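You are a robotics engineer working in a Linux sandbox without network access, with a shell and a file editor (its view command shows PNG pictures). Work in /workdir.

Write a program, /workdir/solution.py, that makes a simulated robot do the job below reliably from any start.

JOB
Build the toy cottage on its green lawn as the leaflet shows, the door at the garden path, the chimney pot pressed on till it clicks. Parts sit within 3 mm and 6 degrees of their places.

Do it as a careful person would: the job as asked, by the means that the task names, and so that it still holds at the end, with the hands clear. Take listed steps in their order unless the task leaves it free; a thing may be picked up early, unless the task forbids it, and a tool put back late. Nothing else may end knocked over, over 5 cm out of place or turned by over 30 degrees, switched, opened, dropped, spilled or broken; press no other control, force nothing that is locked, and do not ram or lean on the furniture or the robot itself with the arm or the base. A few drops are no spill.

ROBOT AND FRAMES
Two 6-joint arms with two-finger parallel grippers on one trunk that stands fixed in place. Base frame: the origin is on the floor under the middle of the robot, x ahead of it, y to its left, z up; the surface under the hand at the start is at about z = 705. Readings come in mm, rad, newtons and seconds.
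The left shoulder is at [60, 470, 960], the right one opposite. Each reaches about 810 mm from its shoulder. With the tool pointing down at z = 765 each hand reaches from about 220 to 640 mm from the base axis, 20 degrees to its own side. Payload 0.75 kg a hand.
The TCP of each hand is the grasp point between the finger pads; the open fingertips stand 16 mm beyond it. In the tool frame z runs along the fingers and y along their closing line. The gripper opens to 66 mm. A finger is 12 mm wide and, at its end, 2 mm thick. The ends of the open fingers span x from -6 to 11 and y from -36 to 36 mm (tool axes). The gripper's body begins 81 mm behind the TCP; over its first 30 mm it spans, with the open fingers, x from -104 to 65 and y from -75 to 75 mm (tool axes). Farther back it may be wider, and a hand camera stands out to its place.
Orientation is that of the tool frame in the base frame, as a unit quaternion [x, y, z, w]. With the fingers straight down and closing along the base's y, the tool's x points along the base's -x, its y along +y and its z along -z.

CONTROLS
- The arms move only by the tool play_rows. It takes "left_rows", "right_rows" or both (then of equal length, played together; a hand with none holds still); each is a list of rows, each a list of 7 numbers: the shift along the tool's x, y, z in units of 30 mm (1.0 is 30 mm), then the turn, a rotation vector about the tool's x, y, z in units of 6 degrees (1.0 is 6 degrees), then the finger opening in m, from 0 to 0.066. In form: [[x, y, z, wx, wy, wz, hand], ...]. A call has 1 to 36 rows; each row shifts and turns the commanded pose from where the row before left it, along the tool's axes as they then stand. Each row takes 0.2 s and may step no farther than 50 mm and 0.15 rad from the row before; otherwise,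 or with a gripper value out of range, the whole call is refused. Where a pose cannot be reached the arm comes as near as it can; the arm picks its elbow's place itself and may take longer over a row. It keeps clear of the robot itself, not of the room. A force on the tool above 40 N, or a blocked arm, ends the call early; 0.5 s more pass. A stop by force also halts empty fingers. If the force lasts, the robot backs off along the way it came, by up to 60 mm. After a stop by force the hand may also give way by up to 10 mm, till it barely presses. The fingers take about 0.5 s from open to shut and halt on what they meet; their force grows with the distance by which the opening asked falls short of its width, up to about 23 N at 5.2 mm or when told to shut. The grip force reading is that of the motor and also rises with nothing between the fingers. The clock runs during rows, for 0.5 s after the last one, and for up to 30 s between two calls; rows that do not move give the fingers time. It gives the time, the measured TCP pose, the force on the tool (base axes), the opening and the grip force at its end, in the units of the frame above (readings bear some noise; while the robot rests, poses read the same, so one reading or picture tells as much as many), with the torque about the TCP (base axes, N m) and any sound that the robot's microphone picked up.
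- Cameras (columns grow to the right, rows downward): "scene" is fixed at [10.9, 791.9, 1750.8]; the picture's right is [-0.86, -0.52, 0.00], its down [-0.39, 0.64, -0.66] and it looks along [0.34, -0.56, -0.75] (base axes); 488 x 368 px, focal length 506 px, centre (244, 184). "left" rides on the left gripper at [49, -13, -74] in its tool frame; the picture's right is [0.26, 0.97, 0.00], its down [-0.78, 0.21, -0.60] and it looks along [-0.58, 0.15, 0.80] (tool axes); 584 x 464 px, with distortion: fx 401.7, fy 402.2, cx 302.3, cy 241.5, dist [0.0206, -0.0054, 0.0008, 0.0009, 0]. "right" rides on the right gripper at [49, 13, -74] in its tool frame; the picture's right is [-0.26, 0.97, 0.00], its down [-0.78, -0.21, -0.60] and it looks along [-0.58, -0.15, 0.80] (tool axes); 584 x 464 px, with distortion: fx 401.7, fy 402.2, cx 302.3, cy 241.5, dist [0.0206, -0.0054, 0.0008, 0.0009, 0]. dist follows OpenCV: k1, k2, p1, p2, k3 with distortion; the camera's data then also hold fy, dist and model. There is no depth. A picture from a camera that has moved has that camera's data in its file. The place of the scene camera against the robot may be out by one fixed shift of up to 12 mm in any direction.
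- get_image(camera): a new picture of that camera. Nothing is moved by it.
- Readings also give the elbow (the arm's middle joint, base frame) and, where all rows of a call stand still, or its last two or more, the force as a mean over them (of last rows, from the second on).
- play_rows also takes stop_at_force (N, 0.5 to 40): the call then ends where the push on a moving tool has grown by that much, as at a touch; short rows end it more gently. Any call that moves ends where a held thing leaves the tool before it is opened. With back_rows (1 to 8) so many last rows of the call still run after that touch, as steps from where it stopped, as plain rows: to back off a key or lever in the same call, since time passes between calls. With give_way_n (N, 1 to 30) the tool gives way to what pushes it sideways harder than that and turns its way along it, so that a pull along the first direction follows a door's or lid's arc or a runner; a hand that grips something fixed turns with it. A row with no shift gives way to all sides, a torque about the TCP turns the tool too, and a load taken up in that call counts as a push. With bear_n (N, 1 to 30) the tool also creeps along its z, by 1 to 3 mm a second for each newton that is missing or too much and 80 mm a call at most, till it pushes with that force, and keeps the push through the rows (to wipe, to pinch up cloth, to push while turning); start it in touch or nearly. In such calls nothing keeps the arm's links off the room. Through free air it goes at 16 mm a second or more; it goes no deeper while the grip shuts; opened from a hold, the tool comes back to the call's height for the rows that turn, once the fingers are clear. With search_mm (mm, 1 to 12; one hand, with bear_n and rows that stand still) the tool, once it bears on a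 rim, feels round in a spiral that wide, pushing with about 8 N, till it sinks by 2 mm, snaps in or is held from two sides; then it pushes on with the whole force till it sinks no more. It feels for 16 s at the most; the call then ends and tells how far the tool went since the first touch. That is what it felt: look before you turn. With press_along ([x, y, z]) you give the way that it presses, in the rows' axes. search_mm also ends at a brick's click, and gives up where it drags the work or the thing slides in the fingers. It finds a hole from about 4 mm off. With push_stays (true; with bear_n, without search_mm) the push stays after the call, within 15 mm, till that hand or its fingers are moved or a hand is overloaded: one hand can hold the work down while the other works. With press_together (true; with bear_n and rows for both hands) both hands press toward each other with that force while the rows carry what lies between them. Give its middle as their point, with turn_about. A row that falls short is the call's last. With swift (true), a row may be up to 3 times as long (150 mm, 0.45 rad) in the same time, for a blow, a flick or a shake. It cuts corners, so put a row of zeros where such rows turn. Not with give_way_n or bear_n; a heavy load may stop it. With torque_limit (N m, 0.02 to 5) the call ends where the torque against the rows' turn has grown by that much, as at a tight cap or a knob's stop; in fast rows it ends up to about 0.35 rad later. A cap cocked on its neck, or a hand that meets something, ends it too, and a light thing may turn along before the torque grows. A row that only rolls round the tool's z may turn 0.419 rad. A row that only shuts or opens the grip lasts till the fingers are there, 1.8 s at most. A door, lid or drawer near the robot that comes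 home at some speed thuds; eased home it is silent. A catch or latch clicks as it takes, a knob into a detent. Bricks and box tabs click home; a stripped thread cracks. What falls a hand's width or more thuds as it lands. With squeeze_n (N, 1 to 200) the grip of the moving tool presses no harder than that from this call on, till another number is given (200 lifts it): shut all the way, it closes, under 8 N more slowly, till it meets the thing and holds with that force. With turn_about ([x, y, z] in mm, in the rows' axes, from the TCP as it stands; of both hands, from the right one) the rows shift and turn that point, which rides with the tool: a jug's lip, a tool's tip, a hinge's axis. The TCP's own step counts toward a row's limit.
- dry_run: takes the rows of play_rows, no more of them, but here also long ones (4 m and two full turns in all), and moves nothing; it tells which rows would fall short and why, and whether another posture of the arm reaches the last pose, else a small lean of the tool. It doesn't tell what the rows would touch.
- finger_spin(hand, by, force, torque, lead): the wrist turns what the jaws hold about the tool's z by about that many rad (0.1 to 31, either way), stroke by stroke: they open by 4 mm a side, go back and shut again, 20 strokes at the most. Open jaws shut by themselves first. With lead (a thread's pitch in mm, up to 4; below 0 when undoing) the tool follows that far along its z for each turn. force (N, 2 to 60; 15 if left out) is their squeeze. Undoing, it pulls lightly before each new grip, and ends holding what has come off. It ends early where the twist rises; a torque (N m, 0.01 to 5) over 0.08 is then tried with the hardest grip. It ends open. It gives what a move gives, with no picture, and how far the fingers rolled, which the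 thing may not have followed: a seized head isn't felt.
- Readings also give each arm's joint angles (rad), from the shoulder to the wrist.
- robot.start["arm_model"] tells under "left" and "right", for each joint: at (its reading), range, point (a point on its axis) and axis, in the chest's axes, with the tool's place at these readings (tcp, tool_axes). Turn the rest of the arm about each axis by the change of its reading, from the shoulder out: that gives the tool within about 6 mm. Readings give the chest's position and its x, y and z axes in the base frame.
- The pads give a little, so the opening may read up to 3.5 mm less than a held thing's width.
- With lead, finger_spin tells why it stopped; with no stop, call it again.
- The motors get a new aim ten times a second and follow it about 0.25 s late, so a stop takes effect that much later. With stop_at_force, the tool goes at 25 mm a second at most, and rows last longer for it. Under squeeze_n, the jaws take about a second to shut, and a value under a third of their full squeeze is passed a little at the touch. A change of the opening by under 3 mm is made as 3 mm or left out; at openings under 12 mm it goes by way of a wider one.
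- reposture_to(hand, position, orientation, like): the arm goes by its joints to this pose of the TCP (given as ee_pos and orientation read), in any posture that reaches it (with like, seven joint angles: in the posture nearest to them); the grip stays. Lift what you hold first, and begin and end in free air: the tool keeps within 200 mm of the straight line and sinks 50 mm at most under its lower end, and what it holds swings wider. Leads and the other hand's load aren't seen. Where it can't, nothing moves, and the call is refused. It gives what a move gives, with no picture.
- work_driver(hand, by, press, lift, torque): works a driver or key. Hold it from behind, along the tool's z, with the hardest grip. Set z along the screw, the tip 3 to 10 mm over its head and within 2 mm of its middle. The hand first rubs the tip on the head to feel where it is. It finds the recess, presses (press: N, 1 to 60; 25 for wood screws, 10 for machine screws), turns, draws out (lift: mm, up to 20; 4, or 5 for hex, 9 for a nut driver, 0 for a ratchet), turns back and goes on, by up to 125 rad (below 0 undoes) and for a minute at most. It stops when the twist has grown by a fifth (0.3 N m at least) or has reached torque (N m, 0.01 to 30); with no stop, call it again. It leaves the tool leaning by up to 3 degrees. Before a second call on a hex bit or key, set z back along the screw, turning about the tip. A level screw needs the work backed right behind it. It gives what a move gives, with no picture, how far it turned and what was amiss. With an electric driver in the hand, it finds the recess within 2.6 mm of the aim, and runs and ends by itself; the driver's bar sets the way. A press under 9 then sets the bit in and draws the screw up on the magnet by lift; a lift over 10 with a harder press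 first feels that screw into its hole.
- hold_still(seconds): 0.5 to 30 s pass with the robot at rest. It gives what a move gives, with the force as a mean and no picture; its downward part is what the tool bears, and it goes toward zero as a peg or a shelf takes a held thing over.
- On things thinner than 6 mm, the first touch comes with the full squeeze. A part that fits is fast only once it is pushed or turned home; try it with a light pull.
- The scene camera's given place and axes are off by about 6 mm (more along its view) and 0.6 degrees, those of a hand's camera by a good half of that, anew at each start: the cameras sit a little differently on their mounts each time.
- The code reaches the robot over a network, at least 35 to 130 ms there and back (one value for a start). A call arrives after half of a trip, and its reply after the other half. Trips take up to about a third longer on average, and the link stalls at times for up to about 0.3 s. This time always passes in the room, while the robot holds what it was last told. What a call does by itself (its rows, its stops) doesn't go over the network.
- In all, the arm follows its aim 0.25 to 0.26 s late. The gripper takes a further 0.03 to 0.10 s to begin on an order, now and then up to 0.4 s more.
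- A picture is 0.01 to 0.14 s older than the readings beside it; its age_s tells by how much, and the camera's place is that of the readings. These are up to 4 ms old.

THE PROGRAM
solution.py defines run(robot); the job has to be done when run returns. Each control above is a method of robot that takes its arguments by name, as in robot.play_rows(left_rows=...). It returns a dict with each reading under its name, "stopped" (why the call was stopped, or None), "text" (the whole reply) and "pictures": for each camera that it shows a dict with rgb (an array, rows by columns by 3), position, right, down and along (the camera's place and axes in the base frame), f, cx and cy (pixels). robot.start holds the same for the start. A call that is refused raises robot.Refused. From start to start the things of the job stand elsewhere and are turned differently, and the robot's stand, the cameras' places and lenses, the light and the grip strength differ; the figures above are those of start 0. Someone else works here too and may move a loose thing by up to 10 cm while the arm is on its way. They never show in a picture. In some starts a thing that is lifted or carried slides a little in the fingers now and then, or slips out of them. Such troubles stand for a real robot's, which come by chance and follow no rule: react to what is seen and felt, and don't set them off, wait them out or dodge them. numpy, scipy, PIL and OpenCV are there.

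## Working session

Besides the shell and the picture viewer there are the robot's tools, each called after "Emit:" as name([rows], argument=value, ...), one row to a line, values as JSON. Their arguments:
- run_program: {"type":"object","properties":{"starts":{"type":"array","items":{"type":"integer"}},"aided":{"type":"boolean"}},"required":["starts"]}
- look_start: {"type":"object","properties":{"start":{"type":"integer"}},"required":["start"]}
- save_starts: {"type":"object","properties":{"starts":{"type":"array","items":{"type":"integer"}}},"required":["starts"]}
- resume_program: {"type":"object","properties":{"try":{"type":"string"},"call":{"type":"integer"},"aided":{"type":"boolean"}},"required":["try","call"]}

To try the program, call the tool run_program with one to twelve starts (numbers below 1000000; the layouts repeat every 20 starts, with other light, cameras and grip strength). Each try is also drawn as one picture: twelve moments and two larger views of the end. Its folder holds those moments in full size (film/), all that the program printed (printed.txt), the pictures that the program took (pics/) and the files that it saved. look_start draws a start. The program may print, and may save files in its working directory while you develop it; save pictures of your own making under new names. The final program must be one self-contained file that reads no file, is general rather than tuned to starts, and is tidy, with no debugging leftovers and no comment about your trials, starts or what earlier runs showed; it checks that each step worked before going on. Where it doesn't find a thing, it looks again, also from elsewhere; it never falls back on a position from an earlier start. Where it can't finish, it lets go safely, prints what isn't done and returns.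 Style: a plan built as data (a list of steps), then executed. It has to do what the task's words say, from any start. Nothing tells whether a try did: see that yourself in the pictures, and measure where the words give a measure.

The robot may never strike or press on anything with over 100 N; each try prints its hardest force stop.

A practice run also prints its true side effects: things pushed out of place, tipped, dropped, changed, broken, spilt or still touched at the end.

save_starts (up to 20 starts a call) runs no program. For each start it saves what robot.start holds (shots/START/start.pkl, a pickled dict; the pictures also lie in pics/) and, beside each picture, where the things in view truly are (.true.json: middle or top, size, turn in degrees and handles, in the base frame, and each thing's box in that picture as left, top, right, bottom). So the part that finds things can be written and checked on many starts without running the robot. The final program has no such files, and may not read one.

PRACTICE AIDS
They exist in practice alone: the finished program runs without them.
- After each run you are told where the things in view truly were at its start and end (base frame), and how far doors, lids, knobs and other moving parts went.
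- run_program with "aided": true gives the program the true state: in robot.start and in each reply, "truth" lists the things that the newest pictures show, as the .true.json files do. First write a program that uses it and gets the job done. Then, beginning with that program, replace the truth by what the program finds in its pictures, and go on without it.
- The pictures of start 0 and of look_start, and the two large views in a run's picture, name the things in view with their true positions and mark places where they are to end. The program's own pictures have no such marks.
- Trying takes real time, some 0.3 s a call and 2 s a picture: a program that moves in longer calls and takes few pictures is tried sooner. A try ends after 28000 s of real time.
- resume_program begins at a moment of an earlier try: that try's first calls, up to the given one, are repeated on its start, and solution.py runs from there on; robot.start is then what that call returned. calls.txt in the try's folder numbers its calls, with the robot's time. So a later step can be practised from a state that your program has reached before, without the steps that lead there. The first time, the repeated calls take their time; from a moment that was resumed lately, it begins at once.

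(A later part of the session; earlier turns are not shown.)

```bash
cd /workdir && wc -l src/*.py && cat build.sh && cat src/b_colour.py
```

```text
  205 src/a_geometry.py
  110 src/b_colour.py
  215 src/c_world.py
   82 src/c_z_search.py
   70 src/d_shapes.py
  216 src/e_arm.py
  279 src/f_rig.py
   87 src/g_parts.py
  113 src/g_z_planner.py
  527 src/h_job.py
   48 src/i_plan.py
 1952 total
#!/bin/bash
# usage: build.sh [experiment.py]  -> solution.py
cd /workdir; cat src/*.py > lib.py
if [ -n "$1" ]; then cat lib.py dev.py tracing.py aid.py $1 | grep -v '^from plot' > solution.py
else grep -v '^ *note(\|self\.debug' lib.py > solution.py; fi


# ---------------------------------------------------------------- colours

# For each colour: its means of log(R/G), log(B/G) and log(brightness / that of the wood around),
# and their spreads.
COLOUR_MODEL = {
    "wood": [((0.10, -0.50, -0.05), (0.07, 0.09, 0.30)), ((0.20, -0.45, 0.0), (0.07, 0.09, 0.25)),
             ((0.24, -0.62, -0.6), (0.08, 0.12, 0.30))],
    "green": [((-0.50, -0.85, -0.2), (0.13, 0.15, 0.35)), ((-0.55, -1.1, -1.0), (0.16, 0.25, 0.5)),
              ((-0.35, -0.6, 0.0), (0.08, 0.15, 0.3))],
    "brown": [((0.45, -0.55, -0.75), (0.11, 0.15, 0.35)), ((0.35, -0.32, -0.35), (0.08, 0.10, 0.25)),
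              ((0.5, -0.6, -1.4), (0.16, 0.2, 0.4))],
    "white": [((0.02, -0.13, 0.2), (0.07, 0.10, 0.25)), ((0.10, -0.22, -0.15), (0.07, 0.08, 0.2))],
    "black": [((0.0, -0.12, -1.1), (0.08, 0.14, 0.45))],
    "blue": [((-0.65, 0.42, -0.5), (0.25, 0.15, 0.4)), ((-0.25, 0.2, -0.4), (0.15, 0.12, 0.4))],
    "yellow": [((0.2, -1.3, 0.0), (0.08, 0.28, 0.35))],
    "red": [((1.0, -0.18, -0.45), (0.2, 0.13, 0.35)), ((0.5, -0.05, 0.1), (0.17, 0.08, 0.3))],
    "orange": [((0.55, -1.1, -0.1), (0.11, 0.25, 0.4))],
    "other": [((0.0, -0.4, -0.4), (1.2, 1.2, 1.5))],
}
COLOURS = list(COLOUR_MODEL)
COLOUR_LOW, COLOUR_HIGH, COLOUR_BINS = np.array([-1.4, -2.2, -2.4]), np.array([1.6, 1.0, 1.2]), (100, 80, 24)


def colour_table():
    """The chance of each colour, over a grid of colour features."""
    grid = np.stack(np.meshgrid(*[low + (np.arange(n) + 0.5) * (high - low) / n for low, high, n
                                  in zip(COLOUR_LOW, COLOUR_HIGH, COLOUR_BINS)], indexing="ij"), -1)
    table = np.stack([np.mean([(1 + (((grid - mean) / spread) ** 2).sum(-1) / 8) ** -5.5 / np.prod(spread)
                               for mean, spread in modes], 0) for modes in COLOUR_MODEL.values()], -1)
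    return (table / table.sum(-1, keepdims=True)).reshape(-1, len(COLOURS)).astype(np.float32)


COLOUR_TABLE = colour_table()


def colour_features(rgb):
    logs = np.log(np.maximum(rgb, 0) + 3)
    return np.stack([logs[..., 0] - logs[..., 1], logs[..., 2] - logs[..., 1],
                     np.log(np.maximum(rgb, 0) @ np.float32([0.4, 0.45, 0.15]) + 3)], -1)


class Picture:
    """An undistorted picture with the means to read colours and edges from it."""

    def __init__(self, data):
        self.rgb = np.asarray(data["rgb"], np.float32)
        self.focal = np.array([data["f"], data.get("fy", data["f"])])
        self.centre = np.array([data["cx"], data["cy"]])
        self.size = np.array(self.rgb.shape[1::-1])
        if "dist" in data:
            lens = np.array([[self.focal[0], 0, self.centre[0]], [0, self.focal[1], self.centre[1]], [0, 0, 1]])
            maps = cv2.initUndistortRectifyMap(lens, np.asarray(data["dist"], float), None, lens,
                                               tuple(map(int, self.size)), cv2.CV_32FC1)
            self.rgb = cv2.remap(self.rgb, *maps, cv2.INTER_CUBIC, borderMode=cv2.BORDER_REPLICATE)
        axes = np.column_stack([data["right"], data["down"], data["along"]])
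        self.given = pose(data["position"], Rotation.from_matrix(axes).as_matrix())
        self.smooth = cv2.GaussianBlur(self.rgb, (0, 0), 1.2)
        self.tint = np.array([0.0, 0.0, 4.6])

    def wood_tint(self):
        """How the features of the table's wood differ from their usual values, if the picture shows enough of it."""
        features = colour_features(self.smooth[::6, ::6])
        rays = self.rays(6 * np.indices(features.shape[:2])[::-1].transpose(1, 2, 0)) @ self.given[:3, :3].T
        ground = self.given[:3, 3] + rays * (TABLE - self.given[2, 3]) / np.minimum(rays[..., 2:], -1e-3)
        wood = features[(np.abs(ground[..., :2] - (480, 0)) < (220, 560)).all(-1)
                        & (np.abs(features[..., :2] - (0.13, -0.525)) < (0.23, 0.325)).all(-1)]
        if len(wood) < 400:
            return None
        return np.median(wood[wood[:, 2] > np.percentile(wood[:, 2], 90) - 0.7], 0) - (0.12, -0.43, -0.05)

    def cells(self, rgb):
        """The rows of the colour table for these RGB values."""
        cell = (colour_features(rgb) - self.tint - COLOUR_LOW) / (COLOUR_HIGH - COLOUR_LOW) * COLOUR_BINS
        return np.ravel_multi_index(tuple(np.moveaxis(cell.astype(int), -1, 0)), COLOUR_BINS, mode="clip")

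    def chances(self):
        return COLOUR_TABLE[self.cells(self.smooth)]

    def project(self, points):
        return points[..., :2] / np.maximum(points[..., 2:], 1e-3) * self.focal + self.centre

    def rays(self, pixels):
        flat = (np.asarray(pixels, float) - self.centre) / self.focal
        return unit(np.concatenate([flat, np.ones_like(flat[..., :1])], -1))

    def holds(self, pixels, margin=6):
        return ((pixels > margin) & (pixels < self.size - 1 - margin)).all(-1)

    def find_edges(self, pixels, normals, inner, outer, reach, keep=3):
        """For each outline point, the offsets along its normal of the edges that suit it best, and how well."""
        steps = np.arange(-reach - 4, reach + 5)
        lines = pixels[:, None] + steps[:, None] * normals[:, None]
        along = normals[:, None, ::-1] * (1, -1)
        profile = np.mean([cv2.remap(self.rgb, (lines + k * along).astype(np.float32), None, cv2.INTER_LINEAR,
                                     borderMode=cv2.BORDER_REPLICATE) for k in (-2, -1, 0, 1, 2)], 0)
        calm = cv2.GaussianBlur(profile, (5, 1), 0.8)
        slope = np.linalg.norm(calm[:, 2:] - calm[:, :-2], axis=2)
        before, here, after = slope[:, 2:-4], slope[:, 3:-3], slope[:, 4:-2]
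        offsets = steps[4:-4] + np.clip((before - after) / (2 * (before - 2 * here + after) - 1e-6), -0.5, 0.5)
        cells = self.cells(cv2.blur(profile, (3, 1)))
        inside, outside = cells[:, 1:-7], cells[:, 7:-1]
        own = COLOUR_TABLE[inside, inner[:, None]] - COLOUR_TABLE[outside, inner[:, None]]
        behind = COLOUR_TABLE[outside, outer[:, None]] - COLOUR_TABLE[inside, outer[:, None]]
        suits = np.clip(own, 0, 1) ** 0.5 * (0.7 + 0.3 * np.clip(behind, -1, 1))
        contrast = here / (calm[:, 4:-4].mean(2) + 15)
        suits *= np.clip(contrast / 0.12 - 0.3, 0, 1) * (here >= before) * (here > after) * self.holds(lines[:, 4:-4], 4)
        best = np.argsort(-suits, axis=1)[:, :keep]
        return np.take_along_axis(offsets, best, 1), np.take_along_axis(suits, best, 1)
```

```bash
cd /workdir && cat src/h_job.py
```

```text
# ---------------------------------------------------------------- finding things

class Lost(Trouble):
    """A thing is not where it was believed to be."""

    def __init__(self, thing):
        super().__init__(f"the {thing.name} is not where it was")
        self.thing = thing


class Scout:
    """Knows the things of the job, and finds and checks them with the hands' cameras."""

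    def __init__(self, rig):
        self.rig, self.world = rig, rig.world
        world = rig.world
        self.lawn = Thing(world, "lawn", lawn_shape(), "green", [(shift(z=22), 1)], 0.3)
        self.rack = Thing(world, "rack", rack_shape(), "yellow", [(np.eye(4), 1)], 0.3)
        self.posts = [make_post(world) for _ in POST_SLOTS]
        self.panels = [make_panel(world, *kind) for kind in ((69, "white"), (99, "yellow"), (99, "blue"), (69, "white"))]
        self.roof, self.pot = make_roof(world), make_pot(world)
        self.parts = [*self.posts, *self.panels, self.roof, self.pot]
        for post, slot in zip(self.posts, POST_SLOTS):
            post.put(self.rack, slot, spreads(0.6, 0.2, 0.4, 1.5))
        for panel, slot in zip(self.panels, PANEL_SLOTS):
            panel.put(self.rack, slot, spreads(0.8, 0.2, 1.5, 0.7))
        self.views = {arm: world.match(arm.picture, arm.camera, arm.fingers) for arm in rig.arms}

    def look(self, *arms, without=()):
        """Matches the things in a new picture of each arm's camera. What doesn't fit is left out."""
        things = [thing for thing in (self.lawn, *self.parts) if thing.known() and thing not in without]
        self.views = {}
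        for arm in arms:
            picture, before = self.rig.shoot(arm), self.world.snapshot()
            self.views[arm] = matches = self.world.match(picture, arm.camera, things + arm.fingers, without)
            fitting = [body for body, match in matches.items() if match.count < 8 or match.share > 0.35]
            if len(fitting) < len(matches):
                self.world.restore(before)
                matches.update(self.world.match(picture, arm.camera, fitting, without))

    def confirm(self, thing, play=None, about=np.eye(4)):
        """Whether, by the last look, the thing may be at its place or else is seen within this play of it."""
        family = thing.family()
        match = overall(self.views.values(), family)
        if match.share < 0.65 and play is not None:
            before = self.world.snapshot()
            for arms in itertools.permutations(self.views):
                thing.loosen(play, about)
                wider = overall([self.world.match(arm.picture, arm.camera, family) for arm in arms], family)
                if wider.share > 0.55 and np.prod(wider) > 1.3 * np.prod(match) + 4:
                    note('moved', thing.name, match, wider)
                    return True
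                self.world.restore(before)
        return match.count < (8 if thing in self.parts else 25) or match.share > 0.35

    def allow_for_pushes(self):
        """Work on the cottage shifts the lawn a little, and its parts within their play."""
        self.lawn.loosen(spreads(0.4, 0.0, 0.0, 0.2))
        for part in self.lawn.family()[1:]:
            part.loosen(spreads(0.2, 0.1, 0.4, 0.3))

    def overlook(self, point, distances):
        """Brings a free hand's camera over the point, as near as it may, and gives that arm."""
        rig, options = self.rig, []
        for arm in [arm for arm in rig.arms if not arm.held]:
            for (rank, distance), lean, roll in itertools.product(enumerate(distances), (0, 15, 30), range(0, 360, 20)):
                away = point - arm.chain.shoulder
                axes = about_z(np.arctan2(away[1], away[0])) @ about_y(np.pi - lean * DEG) @ about_z(roll * DEG)
                options += [(cost + rank + lean / 30 + np.linalg.norm(away) / 200 + 0.1 * np.abs(posture - arm.angles).sum(),
                             arm, posture) for posture, cost
                            in arm.postures(pose(point - distance * axes[:, 2], axes) @ inverse(arm.camera.local))]
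        free = (option for option in sorted(options, key=lambda option: option[0])
                if Space(rig, option[1], [rig.other(option[1])], [66]).clearance(option[2]) > 19)
        for _, arm, posture in itertools.islice(free, 3):
            with suppress(NoWay):
                rig.go(arm, [posture], 66)
                return arm
        raise NoWay("no hand gets a view")

    def close_up(self, thing):
        return self.overlook(thing.middle(), 125 + 1.3 * thing.shape.radius + np.array([0, 45, 100, 170]))

    def spot(self, thing, arm):
        """Searches a new picture for the thing, and puts it where it fits best. Tells whether it has."""
        rig, world, family = self.rig, self.world, thing.family()
        self.look(arm, without=family)
        search, figure = Search(world, arm.picture, arm.camera, family), thing.figure()
        finds = [find for rest, turns in thing.rests
                 for find in search.places(figure, thing.colour, shift(z=TABLE) @ rest, turns,
                                           lambda seed: seed[0] < rig.back)]
        finds = sorted([find for find in finds if find.score > 0.18], key=lambda find: -find.score)
        before, best, tried = world.snapshot(), (1.5, None), []
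        for find in [find for find in finds if find.score > 0.65 * finds[0].score]:
            for placed in [find.placed] + thing.look_alikes(find.placed):
                if any(gap(placed, old)[0] < 5 and gap(placed, old)[1] < 0.3 for old in tried):
                    continue
                tried.append(placed)
                thing.put(None, placed, np.zeros(6))
                about = thing.upright()
                thing.loosen(spreads(40, thing.unsure, thing.unsure / 2, 30), about)
                thing.tie(arm.camera, about, placed @ about, spreads(2 + 0.02 * figure.radius, 100, 50, 5))
                match = overall([world.match(arm.picture, arm.camera, family + arm.fingers)], family)
                note('   spot',thing.name,'%.2f'%find.score,np.round(thing.middle()),np.round(thing.placed()[:3,2],2),int(yaw_of(thing.placed())/DEG),'%.2f/%d'%match)
                best = max(best, (match.count * (match.share - 0.5), world.snapshot()), key=lambda option: option[0])
                world.restore(before)
        world.restore(best[1] or before)
        return best[1] is not None

    def find(self, thing, hint, within=np.inf):
        """Looks for the thing from high up, first around the hint, and then from close by."""
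        hint, before = np.r_[hint[:2], TABLE], (thing.parent, thing.local)
        lookouts = [point for point in box((300, 450), range(-480, 481, 160), (TABLE,))
                    if np.linalg.norm(point - hint) < within]
        for point in [hint] + sorted(lookouts, key=lambda point: np.linalg.norm(point - hint)):
            with suppress(Trouble):
                if not self.spot(thing, self.overlook(point, (420, 470))):
                    continue
                arm = self.close_up(thing)
                if not self.spot(thing, arm):
                    self.look(arm)
                    if not self.confirm(thing):
                        raise Lost(thing)
                if thing is self.rack:
                    self.rig.back = thing.middle()[0] + 150
                return
            thing.put(*before, spreads(2, 1, 1, 2))
        raise Trouble(f"the {thing.name} is nowhere to be seen")

    def find_again(self, thing):
        """Finds a thing that has moved, either with what it stands on or by itself."""
        hint = thing.middle()
        if thing.parent:
            with suppress(Trouble):
                self.find(thing.root(), thing.root().middle(), 200)
                self.look(*self.views)
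                if self.confirm(thing, spreads(3, 2, 3, 6), thing.upright()):
                    return
        self.find(thing, hint)

    def missing(self):
        """The parts of the cottage that neither the last look nor a closer one shows where they were put."""
        def doubtful(part):
            match = overall(self.views.values(), [part])
            return match.count > 20 and match.share < 0.15

        for part in list(filter(doubtful, self.lawn.family()[1:])):
            note('doubtful', part.name)
            self.look(self.close_up(part))
            if doubtful(part):
                yield part

    def inspect(self):
        """Looks over the finished cottage, and makes sure that all that shows of it is in its place."""
        self.look(self.overlook(self.roof.middle(), (260, 320, 380)))
        for part in self.missing():
            raise Lost(part)


# ---------------------------------------------------------------- the work

class Builder:
    """Takes parts and puts them in their seats, looking before and after each move."""

    ATTEMPTS = 7
    SLIDE = np.array([1.5, 0.05, 2.0, 0.1 * DEG, 2.5 * DEG, 0.1 * DEG])

    def __init__(self, scout):
        self.scout, self.rig, self.world = scout, scout.rig, scout.world
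        self.orders = {}

    def approach(self, part, hold, backed, opening):
        """Brings a hand to the part. The function gives the tool's pose at a distance before its goal."""
        rig, arm = self.rig, hold.arm
        rig.go(arm, hold.postures, opening)
        for distance, loose in ((25, spreads(1.2, 2.0, 1.0, 1.0)), (0, spreads(0.7, 0.8, 0.8, 0.8))):
            self.scout.look(arm)
            if not self.scout.confirm(part, spreads(4, 2, 3, 6), part.upright()):
                raise Lost(part)
            target = backed(part.placed() @ hold.tool, distance)
            rig.glide(arm, target)
            rig.hone(arm, target, np.eye(4), loose, 3)

    def close_on(self, part, hold, backed):
        """Shuts the fingers on the part."""
        arm = hold.arm
        self.approach(part, hold, backed, part.width + 12)
        self.rig.grip(arm, 0)
        note('gripped', arm.opening, tw(to_twist(inverse(part.placed() @ hold.tool) @ arm.placed())))
        if abs(arm.opening - part.width + 1) > 2.5:
            raise Lost(part)
        part.put(arm, inverse(hold.tool), np.array([1, 0.3, 1, 0.5 * DEG, 1.5 * DEG, 0.5 * DEG]), hold.tool)
        arm.held = part

    def check_hold(self, arm, *watchers):
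        """Sees how the part lies in the fingers now."""
        part = arm.held
        if arm.opening < part.width / 2:
            raise Lost(part)
        part.loosen(self.SLIDE, inverse(part.local))
        self.scout.look(arm, *watchers)
        self.scout.confirm(part, 5 * self.SLIDE, inverse(part.local))

    def watch(self, arm):
        """Looks at the held part and the cottage with both cameras."""
        self.check_hold(arm, self.rig.other(arm))
        if not self.scout.confirm(self.scout.lawn, spreads(3, 0.1, 0.05, 2)):
            raise Lost(self.scout.lawn)

    def let_go(self, arm, backed):
        """Opens the fingers and draws them back."""
        part, arm.held = arm.held, None
        self.rig.grip(arm, part.width + 10)
        self.rig.glide(arm, backed(arm.placed(), 45))

    def fetch(self, part, seat):
        """Gets the part into a hand that can put it in the seat, and gives that delivery."""
        rig = self.rig
        if part.parent not in rig.arms:
            hold = Planner(rig, part, seat()).pickup()
            note('pickup', hold.arm.name, '%.1f' % hold.cost, tw(to_twist(hold.tool)))
            self.close_on(part, hold, above)
            rig.glide(hold.arm, above(hold.arm.placed(), LIFT))
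            self.back_off(hold.arm)
            self.check_hold(hold.arm)
        for _ in range(3):
            arm, planner = part.parent, Planner(rig, part, seat())
            put = planner.delivery(arm)
            relay = None if put and put.cost < 2.5 else planner.relay([Hold(0.0, arm, inverse(part.local), None)], 3.0)
            if put and (not relay or put.cost < relay.cost + 1):
                return put
            if not relay:
                break
            note('relay', '%.1f' % relay.cost, tw(to_twist(relay.taker.tool)))
            rig.go(arm, [relay.meeting])
            self.check_hold(arm)
            self.close_on(part, relay.taker, behind)
            self.let_go(arm, behind)
            self.check_hold(part.parent)
        raise Trouble(f"no hand gets the {part.name} to its place")

    def post_watch(self, put, base, seat):
        """Sets the free hand where it sees best how the other one brings the part to the seat."""
        rig, arm, watcher, part = self.rig, put.arm, self.rig.other(put.arm), put.arm.held
        space, focus = Space(rig, watcher, openings=[66]), above(seat, part.entry)
        for posture in put.postures:
            space.mind(posture)
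        with arm.imagined(arm.chain.nearest(above(focus, 5) @ inverse(part.local), put.postures[1])):
            known = self.world.insight(arm.picture, arm.camera, [part, base], focus)
            posture = rig.vantage(watcher, [part, base], focus, spreads(0.4, 1.2, 0.5, 0.6), space, known)
        note('vantage', posture)
        if posture is not None:
            with suppress(NoWay):
                rig.travel(watcher, posture)
                rig.grip(watcher, 66)

    def align(self, arm, target, about, loose):
        """Brings a frame on the held part to where the target function says, as both cameras see it."""
        part = arm.held
        self.rig.glide(arm, above(target(), 8), part.local @ about)
        for attempt in range(5):
            self.watch(arm)
            miss = np.abs(to_twist(inverse(part.placed() @ about) @ target()))
            note('align', attempt, tw(miss))
            if np.linalg.norm(miss[:3]) > 4:
                self.rig.glide(arm, above(target(), 1.5), part.local @ about)
            self.rig.hone(arm, target(), part.local @ about, loose, 4)
            if attempt and (miss < 3 * loose).all():
                return
        raise Trouble(f"the {part.name} can't be lined up")

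    def ease(self, arm, stages, about, loose):
        """Leads a frame on the held part through these poses, and makes sure that nothing holds it up."""
        for first, last in zip(stages, stages[1:]):
            self.rig.creep(arm, first, last, arm.held.local @ about, loose)
            note('ease', tw(to_twist(inverse(last) @ arm.held.placed() @ about)), arm.force)
            if (arm.held.placed() @ about - last)[2, 3] > 3.5:
                raise Trouble(f"the {arm.held.name} is caught")

    def lower(self, arm, target):
        """Lowers the held part along its guides."""
        for _ in range(2):
            self.rig.glide(arm, target, arm.held.local, 6.0)
            note('lower', tw(to_twist(inverse(target) @ arm.held.placed())), arm.force)
            if (arm.held.placed() - target)[2, 3] < 5.0:
                return
        raise Trouble(f"the {arm.held.name} is stuck")

    def check_entry(self, arm, seat, height, aside):
        """Makes sure that the held part has gone in: it is no higher over the seat and no farther aside than this."""
        self.watch(arm)
        miss = to_twist(inverse(seat()) @ arm.held.placed())
        note('entered', tw(miss))
        if miss[2] > height or np.linalg.norm(miss[:2]) > aside:
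            raise Trouble(f"the {arm.held.name} has not gone in")

    def plant(self, arm, seat):
        """Lowers a post into its socket in a soft grip, which lets the socket's bevel lead it."""
        entry = arm.held.entry
        self.align(arm, lambda: above(seat(), entry + 3), np.eye(4), spreads(0.6, 1.5, 0.6, 0.7))
        self.rig.grip(arm, 0, 2.5)
        self.ease(arm, [above(seat(), entry + 2), above(seat(), entry - 7)], np.eye(4), spreads(0.4, 1.2, 0.7, 0.7))
        self.check_entry(arm, seat, entry - 3.5, 6)
        self.lower(arm, above(seat(), -1))

    def slide_in(self, arm, seat):
        """Leads a panel into the grooves, one lower corner before the other, and down."""
        panel = arm.held
        half = panel.shape.high[0]

        def gate():
            tops = apply(inverse(seat()), self.post_tops())
            one, other = (tops[np.linalg.norm(tops[:, :2] - (way * half, 0), axis=1).argmin()] for way in (1, -1))
            return seat() @ shift(*(one + other) / 2) @ spin(z=(one - other)[1] / (one - other)[0])

        def corner(way, inward, height, rise):
            return gate() @ shift(way * (half - inward), 0, height) @ spin(y=way * rise / (2 * half))

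        way = max((1, -1), key=lambda way: arm.chain.stretch(
            corner(way, 2, 3, 7) @ shift(-way * half) @ inverse(panel.local)))
        about, loose = shift(way * half), np.array([0.8, 0.4, 1.2, 0.8 * DEG, 0.7 * DEG, 0.4 * DEG])
        self.align(arm, lambda: corner(way, 2, 3, 7), about, 1.3 * loose)
        stages = ((2, 2, 7), (2, -4.5, 7), (-1, -4.5, 7), (-1, -6, 1.5), (0, -10, 0))
        self.ease(arm, [corner(way, *stage) for stage in stages], about, loose)
        self.check_entry(arm, seat, panel.entry - 6, 5)
        for height in (55, 30, 10, -1):
            self.lower(arm, above(seat(), height))

    def post_tops(self):
        return np.array([apply(post.placed(), (0, 0, POST_HEIGHT)) for post in self.scout.posts])

    def sink(self, arm, seat):
        """Lowers the roof straight onto the posts, however they lean."""
        entry = arm.held.entry

        def over(height):
            tops = apply(inverse(seat()), self.post_tops())[:, :2]
            holes = np.sign(tops) * SOCKET
            yaw = (holes[:, 0] * tops[:, 1] - holes[:, 1] * tops[:, 0]).sum() / (holes ** 2).sum()
            return seat() @ shift(*tops.mean(0), height) @ spin(z=yaw)

        self.align(arm, lambda: over(entry + 3.5), np.eye(4), spreads(0.6, 1.5, 0.6, 0.5))
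        self.ease(arm, [over(entry + 2.5), over(entry - 4), over(0)], np.eye(4), spreads(0.4, 1.2, 0.6, 0.4))
        self.check_entry(arm, seat, entry - 3.5, 4)

    def cap(self, arm, seat):
        """Sets the pot on the chimney's peg, feeling round for it, and pushes it on as far as the fingers hold it."""
        rig, pot = self.rig, arm.held
        loose = spreads(0.3, 1.0, 1.2, 8)
        self.align(arm, lambda: above(seat(), pot.entry + 2.5), np.eye(4), 1.3 * loose)
        rig.heard = ""
        self.ease(arm, [above(seat(), pot.entry + 1.5), above(seat(), pot.entry - 4)], np.eye(4), loose)
        for k in range(8):
            if (pot.placed() - seat())[2, 3] > pot.entry - 2.7:
                rig.nudge(arm, pose(2 * around(k)) @ above(seat(), pot.entry - 4), pot.local, loose)
                note('feel', tw(to_twist(inverse(seat()) @ pot.placed())), arm.force)
        self.check_entry(arm, seat, pot.entry - 2, 3)
        self.ease(arm, [above(seat(), pot.entry - 4), seat()], np.eye(4), loose)
        self.press(arm)

    def press(self, arm):
        """Pushes down ever harder, at last with a slight sway, till the pot clicks or the tool gives; then eases off."""
        rig, eased, height, push = self.rig, arm.aim, arm.placed()[2, 3], 0.0
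        for k in range(24):
            if "snap" in rig.heard or arm.placed()[2, 3] < height - 6:
                break
            push += 3 * (arm.force[2] < 27)
            rig.bear(arm, eased, 4 * (arm.force[2] > 20) * around(k) - push * UP)
            note('bear', '%.1f' % (arm.placed()[2, 3] - height), arm.force, rig.heard)
        rig.play(arm, [eased], 1)

    def press_home(self):
        """Presses the pot on with the fingertips, one on each side of its axis, unless it has clicked already."""
        rig, pot = self.rig, self.scout.pot
        touches = [grasp((0, 0, pot.shape.high[2] + 2), 0, tilt, 0, edge=np.sign(tilt)) for tilt in range(-48, 49, 12)]
        for _ in range(4):
            if "snap" in rig.heard:
                return
            with suppress(Trouble):
                planner = Planner(rig, pot, pot.placed())
                hold = cheapest(planner.roomy(hold) for arm in rig.arms for touch in touches
                                for hold in planner.deliveries(arm, touch))
                if hold:
                    note('touch', hold.arm.name, tw(to_twist(hold.tool)))
                    self.approach(pot, hold, above, 7)
                    self.press(hold.arm)
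            for arm in rig.arms:
                self.withdraw(arm)
        if "snap" not in rig.heard:
            raise Trouble("the pot has not clicked")

    def attempt(self, part, base, local, insert):
        """Takes the part from wherever it is, puts it in its seat, which lies so on the base, and checks it."""
        rig, scout = self.rig, self.scout
        put = self.fetch(part, lambda: base.placed() @ local)
        arm, watcher = put.arm, rig.other(put.arm)
        local = local @ put.tool @ part.local
        note('put', arm.name, '%.1f' % put.cost, tw(to_twist(put.tool)))

        def seat():
            return base.placed() @ local

        rig.go(arm, put.postures)
        self.post_watch(put, base, seat())
        self.watch(arm)
        insert(arm, seat)
        part.put(base, local, spreads(0.6, 2.0, 0.7, 1.2))
        self.let_go(arm, above)
        scout.allow_for_pushes()
        scout.look(watcher, arm)
        if not self.seated(part, local):
            part.loosen(spreads(1, 2, 1.5, 1.5))
            scout.look(scout.close_up(part))
            if not self.seated(part, local):
                raise Lost(part)
        part.tie(base, np.eye(4), seat(), spreads(0.5, 0.2, 0.8, 1.5))

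    def seated(self, part, local):
        """Whether the last look shows the part in its seat."""
        seen = self.scout.confirm(part, spreads(3, 8, 4, 4))
        miss = to_twist(inverse(local) @ part.local)
        note('SEATED', part.name, seen, tw(miss), tw(part.doubt(part.parent)))
        return seen and np.linalg.norm(np.r_[miss[:2], max(miss[2], 0)]) < 2.4 and np.linalg.norm(miss[3:5]) < 4 * DEG

    def withdraw(self, arm):
        """Gets a hand clear after trouble: it lifts what it holds, or else opens and backs away."""
        rig, part = self.rig, arm.held
        if arm.aim is None:
            rig.relax(arm)
        if part:
            rig.grip(arm, 0)
            if arm.opening < part.width / 2:
                arm.held = None
                part.put(None, NOWHERE @ part.placed(), np.zeros(6))
            else:
                part.loosen(2 * self.SLIDE, inverse(part.local))
        elif arm.asked == 0:
            rig.grip(arm, min(arm.opening + 12, 66))
        self.back_off(arm)

    def back_off(self, arm):
        """Draws the hand straight up or back till it and its load are in free air."""
        rig, space = self.rig, Space(self.rig, arm)
        for _ in range(5):
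            if space.clearance(arm.true_angles()) > 10:
                break
            ways = [backed(arm.placed(), 30) for backed in ((above,) if arm.held else (above, behind))]
            rig.glide(arm, max(ways, key=lambda tool: space.clearance(arm.chain.nearest(tool, arm.true_angles()))))

    def fit(self, part, base, seats, insert):
        """Puts the part in the farthest free seat. After trouble it finds what has moved, and tries again."""
        free = [seat for seat in seats if all(gap(seat, other.local)[0] > 10 for other in base.family()[1:])]
        local = max(free, key=lambda seat: np.linalg.norm((base.placed() @ seat)[:3, 3] - part.middle()))
        self.orders[part], trouble = (base, seats, insert), None
        for _ in range(self.ATTEMPTS):
            try:
                if trouble:
                    self.recover(part, trouble)
                self.attempt(part, base, local, insert)
                break
            except Trouble as new:
                print(f"{part.name}: {new}")
                note('TROUBLE', new)
                trouble = new
        else:
            raise trouble
        for other in self.scout.missing():
            self.scout.find(other, other.middle())
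            self.fit(other, *self.orders[other])

    def recover(self, part, trouble):
        for arm in sorted(self.rig.arms, key=lambda arm: arm.held is not None):
            self.withdraw(arm)
        self.scout.allow_for_pushes()
        if isinstance(trouble, Lost) and trouble.thing.root() not in self.rig.arms:
            self.scout.find_again(trouble.thing)
        if not part.known():
            self.scout.find(part, part.middle())

    def put_aside(self, arm):
        """Sets the held part down on a free spot of the table."""
        rig, part = self.rig, arm.held
        still = Space(rig, arm).still
        spots = box(rig.back - np.arange(60, 250, 30), range(-450, 451, 30), (TABLE + 3,))
        spots = sorted(spots, key=lambda spot: np.linalg.norm(spot - part.middle()))
        for spot, (rest, _), yaw in itertools.product(spots, part.rests, range(0, 360, 60)):
            placed = pose(spot, about_z(yaw * DEG)) @ rest
            free = all(shape.distance(part.shape, back @ above(placed, 3), 3) > 2 for shape, back, _ in still)
            put = free and Planner(rig, part, placed).delivery(arm)
            if put:
                rig.go(arm, put.postures)
                rig.glide(arm, above(placed, -4) @ put.tool)
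                break
        part.hang_on(None)
        self.let_go(arm, above)

    def stand_down(self):
        """Leaves both hands empty and clear of the work."""
        for arm in self.rig.arms:
            with suppress(Trouble):
                self.withdraw(arm)
                if arm.held:
                    self.put_aside(arm)
        for arm in self.rig.arms:
            with suppress(Trouble):
                self.rig.park(arm)


def overall(views, bodies):
    """How well these bodies fit in these pictures, all taken together."""
    matches = [view[body] for view in views for body in bodies if body in view]
    count = sum(match.count for match in matches)
    return Match(sum(map(np.prod, matches)) / max(count, 1e-6), count)


def around(count):
    """Level directions, one for each count, that soon cover the whole circle."""
    return about_z(2.4 * count)[:, 0]


def above(frame, height):
    return shift(z=height) @ frame


def behind(tool, distance):
    return tool @ shift(z=-distance)
```

```bash
cd /workdir && cat src/f_rig.py src/i_plan.py
```

```text
# ---------------------------------------------------------------- room to move

class Space:
    """The room that one arm has while everything else stands still."""

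    ENOUGH, APART = 30.0, 22.0

    def __init__(self, rig, arm, without=(), openings=()):
        self.rig, self.arm, self.other = rig, arm, rig.other(arm)
        self.moving = arm.pieces(*(openings or [arm.opening]))
        if arm.held and arm.held not in without:
            self.moving.append((arm.held.shape, arm.held.local, 0.0))
        self.still = [(body.shape, inverse(body.placed()), 0.0) for body in rig.world.bodies
                      if body.shape and body.root() not in rig.arms and body not in without]
        self.without, self.theirs, self.their_links = without, [], np.zeros((0, 3))
        if self.other not in without:
            self.mind(self.other.true_angles())

    def mind(self, angles):
        """Keeps clear of the other arm in this posture, too."""
        back = self.other.placed() @ inverse(self.other.chain.tool(angles))
        self.theirs += [(body.shape, inverse(body.placed()) @ back, self.APART) for body in self.rig.world.bodies
                        if body.shape and body.root() is self.other and body not in self.without]
        self.their_links = np.vstack([self.their_links, self.other.chain.beads(angles)])

    def clearance(self, angles):
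        """The least distance, beyond what is wanted in any case, from the arm in this posture to anything."""
        tool, links = self.arm.chain.tool(angles), self.arm.chain.beads(angles)
        least = min(self.ENOUGH, self.rig.bounds(links[2:]).min() - Chain.THICKNESS)
        for shape, back, spare in self.still + self.theirs:
            least = min(least, shape.distances(apply(back, links)).min() - Chain.THICKNESS - spare)
        if len(self.their_links):
            apart = np.linalg.norm(links[:, None] - self.their_links, axis=2).min()
            least = min(least, apart - 2 * Chain.THICKNESS - self.APART)
        for shape, local, own_spare in self.moving:
            placed = tool @ local
            least = min(least, self.rig.bounds(apply(placed, shape.points)).min() - 4.5 * own_spare)
            if len(self.their_links):
                least = min(least, shape.distances(apply(inverse(placed), self.their_links)).min() - Chain.THICKNESS - self.APART)
            for other, back, spare in self.still + self.theirs:
                if least > 0:
                    spare += own_spare
                    least = other.distance(shape, back @ placed, least + spare) - spare
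        return least

    def passable(self, first, last, margins):
        """Whether the joints can go evenly from one posture to the other, with the margins at its ends."""
        count = int(np.abs(last - first) @ (650, 650, 500, 300, 300, 120) / 30) + 2
        shares = np.arange(1, count) / count
        for share in shares[np.argsort(np.abs(shares - 0.5) % 0.25)]:
            needed = min(18.0, margins[0] + 6 * share * count - 6, margins[1] + 6 * (1 - share) * count - 6)
            if self.clearance(first + share * (last - first)) < needed:
                return False
        return True

    def route(self, first, last):
        """Postures by which the arm gets from the first to the last one."""
        chain = self.arm.chain
        ends = [(posture, self.clearance(posture)) for posture in (first, last)]
        if self.passable(first, last, (ends[0][1], ends[1][1])):
            return [last]
        trees = [[(posture, margin, [posture])] for posture, margin in ends]
        for attempt in range(300):
            near, far = trees[attempt % 2], trees[1 - attempt % 2]
            start, margin, path = near[self.rig.world.random.integers(len(near))]
            tool = chain.tool(start)
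            if attempt < 6:
                tool[:3, 3] += (40 + 25 * attempt) * (UP - 0.2 * unit(tool[:3, 3] - chain.shoulder))
                between = chain.nearest(tool, start)
            else:
                between = start + self.rig.world.random.random() * (far[0][0] - start) * self.rig.world.random.random(6)
                between += self.rig.world.random.normal((0, -0.15, -0.05, 0, 0, 0), (0.15, 0.2, 0.2, 0.3, 0.3, 0.3))
            if chain.slack(between) < 0.05 or self.clearance(between) < 18 \
                    or not self.passable(start, between, (margin, 18)):
                continue
            near.append((between, 18, path + [between]))
            for end, end_margin, rest in far[:1] + far[1:][-3:]:
                if self.passable(between, end, (18, end_margin)):
                    whole = path + [between] + rest[::-1]
                    return (whole[::-1] if attempt % 2 else whole)[1:]
        raise NoWay(f"the {self.arm.name} arm finds no free way")


# ---------------------------------------------------------------- moving and looking

class Rig:
    """The robot: moves its arms against their friction, and keeps the world up to date."""

    def __init__(self, robot):
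        self.robot, self.world = robot, World()
        self.left, self.right = self.arms = [Arm(self.world, side, robot.start) for side in ("left", "right")]
        self.back = 520.0
        self.heard = ""

    def other(self, arm):
        return self.right if arm is self.left else self.left

    def bounds(self, points):
        """How far points keep from the table, the robot's trunk and whatever stands behind the kit."""
        x, y, z = points.T
        behind = np.maximum(0.92 * (self.back - x) + 0.38 * (z - TABLE), z - TABLE - 290)
        return np.minimum.reduce([z - TABLE, behind, np.maximum(x - 125, z - 1010)])

    def call(self, arm, control, **arguments):
        """Uses a control that moves this arm."""
        reply = getattr(self.robot, control)(**arguments)
        for each in self.arms:
            each.read(reply)
        self.heard += str(reply.get("heard") or "")
        if reply["stopped"]:
            arm.aim = None
            raise Trouble(f"the {arm.name} arm was stopped: {reply['stopped']}")

    def play(self, arm, aims, still, **options):
        """Sends the arm's command through these joint angles."""
        tools = [arm.chain.tool(aim) for aim in [arm.aim, *aims]]
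        rows = []
        for first, last in zip(tools, tools[1:]):
            far, angle = gap(first, last)
            count = int(max(far / 45, angle / 0.14)) + 1
            stages = [blend(first, last, k / count) for k in range(count + 1)]
            rows += [to_twist(inverse(a) @ b) / np.repeat([30, 6 * DEG], 3) for a, b in zip(stages, stages[1:])]
        rows = [[*map(float, row), arm.asked / 1000] for row in rows + [np.zeros(6)] * still]
        arm.aim = aims[-1] if aims else arm.aim
        for first in range(0, len(rows), 36):
            self.call(arm, "play_rows", **{f"{arm.name}_rows": rows[first:first + 36]}, **options)

    def grip(self, arm, opening, newtons=200):
        arm.asked = float(opening)
        self.play(arm, [], 3, squeeze_n=newtons)

    def steer(self, arm, goals):
        """Leads the joints through these readings, making up for the lag that friction gives them."""
        start = last = arm.angles
        lag, aims = arm.aim - arm.angles, []
        arm.drift *= np.exp(-np.abs(goals[-1] - start).max() / 0.05)
        for goal in goals:
            moving = np.abs(goal - last) > 3e-4
            needed = np.where(moving, np.where(goal > last, *arm.lags(goal)), lag)
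            if np.abs(needed - lag).max() > 0.012:
                aims.append(last + needed)
            lag, last = needed, np.where(moving, goal, last)
            aims.append(last + lag)
        self.play(arm, aims, 1)
        arm.learn(start)

    def bear(self, arm, aim, force):
        """Has the tool push with about this force more than it does with that command."""
        levers = arm.chain.rates(arm.true_angles(), pose(arm.placed()[:3, 3]))[:3]
        self.play(arm, [aim + force @ levers * arm.COMPLIANCE], 2)

    def go(self, arm, postures, opening=None):
        """Travels to the first posture, once the other hand is out of the way of them all."""
        other, opening = self.other(arm), arm.asked if opening is None else opening
        if opening < arm.asked:
            self.grip(arm, opening)
        with_it, without_it = Space(self, arm), Space(self, arm, [other])
        if not other.held and any(with_it.clearance(posture) < min(without_it.clearance(posture), 10) - 0.1
                                  for posture in postures):
            self.park(other)
        try:
            self.travel(arm, postures[0])
        except NoWay:
            self.park(other)
            self.travel(arm, postures[0])
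        if opening > arm.asked:
            self.grip(arm, opening)

    def park(self, arm):
        side = np.sign(arm.chain.shoulder[1])
        posture, _ = min(arm.postures(shift(340, 400 * side, 1010) @ DOWNWARD), key=lambda option: option[1])
        if np.abs(posture - arm.true_angles()).max() > 0.15:
            self.travel(arm, posture)

    def travel(self, arm, posture):
        """Takes the arm to a posture through free air."""
        for stage in Space(self, arm).route(arm.true_angles(), posture):
            self.swing(arm, stage)

    def swing(self, arm, posture, splits=2):
        """Moves the joints evenly to a posture. If the robot refuses that, it goes in halves, and at last by rows."""
        arm.drift[:] = 0
        reading = posture - arm.error_at(posture)
        try:
            self.command(arm, reading + np.where(reading > arm.angles, *arm.lags(reading)))
        except self.robot.Refused:
            if splits:
                for stage in ((arm.true_angles() + posture) / 2, posture):
                    self.swing(arm, stage, splits - 1)
            else:
                note('by rows', arm.angles, reading)
                self.steer(arm, list(np.linspace(arm.angles, reading, int(np.abs(reading - arm.angles).max() / 0.05) + 2)[1:]))
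                note('by rows, missed', arm.angles - reading)
                if np.abs(arm.angles - reading).max() > 0.1:
                    arm.aim = None
                    raise NoWay(f"the {arm.name} arm can't get there") from None

    def command(self, arm, aim):
        """Sets the arm's command to these joint angles, whatever it was."""
        tool, like = arm.chain.tool(aim), np.zeros(7)
        like[Chain.JOINTS] = aim * arm.chain.signs
        self.call(arm, "reposture_to", hand=arm.name, position=tool[:3, 3].tolist(), like=like.tolist(),
                  orientation=Rotation.from_matrix(tool[:3, :3]).as_quat().tolist())
        arm.aim = aim

    def relax(self, arm):
        """Takes all push out of the command of an arm that was stopped or is caught."""
        arm.drift[:] = 0
        self.command(arm, arm.angles + arm.lags(arm.angles).mean(0))

    def glide(self, arm, target, about=np.eye(4), step=8.0):
        """Moves a frame on the tool straight to the target."""
        posture = arm.true_angles()
        start = arm.chain.tool(posture) @ about
        far, angle = gap(start, target)
        count = int(max(far, 150 * angle) / step) + 1
        goals = []
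        for k in range(1, count + 1):
            posture = arm.chain.nearest(blend(start, target, k / count) @ inverse(about), posture)
            goals.append(posture - arm.error_at(posture))
        self.steer(arm, goals)

    def nudge(self, arm, target, about, loose):
        """One small move toward the target. The wrist, which moves by jerks, is used only where it is needed."""
        frame = arm.placed() @ about
        rates = arm.chain.rates(arm.true_angles(), frame) / loose[:, None]
        miss = to_twist(inverse(frame) @ target) / loose
        used = np.ones(6, bool)
        for _ in range(3):
            change = np.zeros(6)
            change[used] = np.linalg.solve(rates[:, used].T @ rates[:, used] + np.eye(used.sum()) / 0.04 ** 2,
                                           rates[:, used].T @ miss)
            used &= np.abs(change) > np.array([0.4, 0.6, 0.9, 4, 3.5, 5]) * 1e-3
        self.steer(arm, [arm.angles + change * used])

    def hone(self, arm, target, about, loose, tries=6):
        """Nudges till a frame on the tool is at the target, within these bounds along its own axes."""
        for attempt in range(tries + 1):
            if (np.abs(to_twist(inverse(arm.placed() @ about) @ target)) < loose).all():
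                return True
            if attempt < tries:
                self.nudge(arm, target, about, loose)
        return False

    def creep(self, arm, first, last, about, loose):
        """Leads a frame on the tool from one pose to another in short moves, each of which corrects the one before."""
        far, angle = gap(first, last)
        count = int(max(far, 100 * angle) / 2.3) + 1
        for k in range(1, count + 1):
            self.nudge(arm, blend(first, last, k / count), about, loose)

    def shoot(self, arm):
        arm.expose(self.robot.get_image(camera=arm.name)["pictures"][arm.name])
        return arm.picture

    def vantage(self, arm, bodies, focus, loose, space=None, known=0.0, distances=(185, 250)):
        """A free posture from which the arm's camera tells best how the bodies lie at the focus, or None."""
        space, options = space or Space(self, arm, openings=[66]), []
        to_tool = spin(x=-0.06) @ inverse(arm.camera.local)
        for azimuth, tilt, roll, distance in itertools.product(range(0, 360, 24), (15, 32, 46, 57, 67), range(0, 360, 36),
                                                               distances):
            axes = about_z(azimuth * DEG) @ about_y(np.pi - tilt * DEG) @ about_z(roll * DEG)
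            tool = pose(focus[:3, 3] - distance * axes[:, 2], axes) @ to_tool
            options += [(cost + 0.15 * np.abs(posture - arm.angles).sum(), (azimuth, tilt, distance), posture)
                        for posture, cost in arm.postures(tool)]
        best, tried = (np.inf, None), set()
        for cost, place, posture in sorted(options, key=lambda option: option[0]):
            if cost > best[0] or len(tried) > 60:
                break
            if place not in tried and space.clearance(posture) >= 19:
                tried.add(place)
                with arm.imagined(posture):
                    information = known + self.world.insight(arm.picture, arm.camera, bodies, focus)
                left = np.linalg.inv(information * np.outer(loose, loose) + np.eye(6) / 25)
                best = min(best, (cost + 1.5 * np.log(1 + 3 * np.einsum("kii", left).sum()), posture),
                           key=lambda option: option[0])
        return best[1]


# ---------------------------------------------------------------- the plan

Step = namedtuple("Step", "words action arguments")


def make_plan(scout, builder):
    """The steps of the leaflet. The lawn's y points away from the garden path."""
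    lawn, roof, pot = scout.lawn, scout.roof, scout.pot
    one_side, door, back, other_side = scout.panels
    sockets = [shift(*SOCKET * corner, -SOCKET_DEPTH) for corner in CORNERS]
    sides = [shift(way * SOCKET[0]) @ spin(z=np.pi / 2) for way in (1, -1)]
    left, ahead, right = ((400, y) for y in (320, 0, -320))
    return [
        Step("find the rack", scout.find, (scout.rack, left)),
        Step("find the roof", scout.find, (roof, right)),
        Step("find the lawn", scout.find, (lawn, ahead)),
        *[Step(f"stand post {number} in a socket", builder.fit, (post, lawn, sockets, builder.plant))
          for number, post in enumerate(scout.posts, 1)],
        Step("slide in the back wall", builder.fit, (back, lawn, [shift(y=SOCKET[1])], builder.slide_in)),
        Step("slide in one side wall", builder.fit, (one_side, lawn, sides, builder.slide_in)),
        Step("slide in the other side wall", builder.fit, (other_side, lawn, sides, builder.slide_in)),
        Step("slide in the door at the path", builder.fit, (door, lawn, [shift(y=-SOCKET[1])], builder.slide_in)),
        Step("set the roof on", builder.fit, (roof, lawn, [shift(z=PANEL_HEIGHT)], builder.sink)),
        Step("find the chimney pot", scout.find, (pot, right)),
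        Step("set the pot on the chimney", builder.fit, (pot, roof, [shift(z=CHIMNEY_HEIGHT)], builder.cap)),
        Step("press the pot on till it clicks", builder.press_home, ()),
        Step("check the cottage", scout.inspect, ()),
    ]


def run(robot):
    scout = Scout(Rig(robot))
    builder = Builder(scout)
    plan = make_plan(scout, builder)
    for number, step in enumerate(plan):
        note('=====', step.words)
        try:
            step.action(*step.arguments)
        except (Trouble, robot.Refused) as trouble:
            print(f"Gave up: {trouble}.")
            print("Not done:", "; ".join(left.words for left in plan[number:]))
            note('GAVE UP', trouble)
            break
    else:
        print("The cottage is built.")
    builder.stand_down()
```

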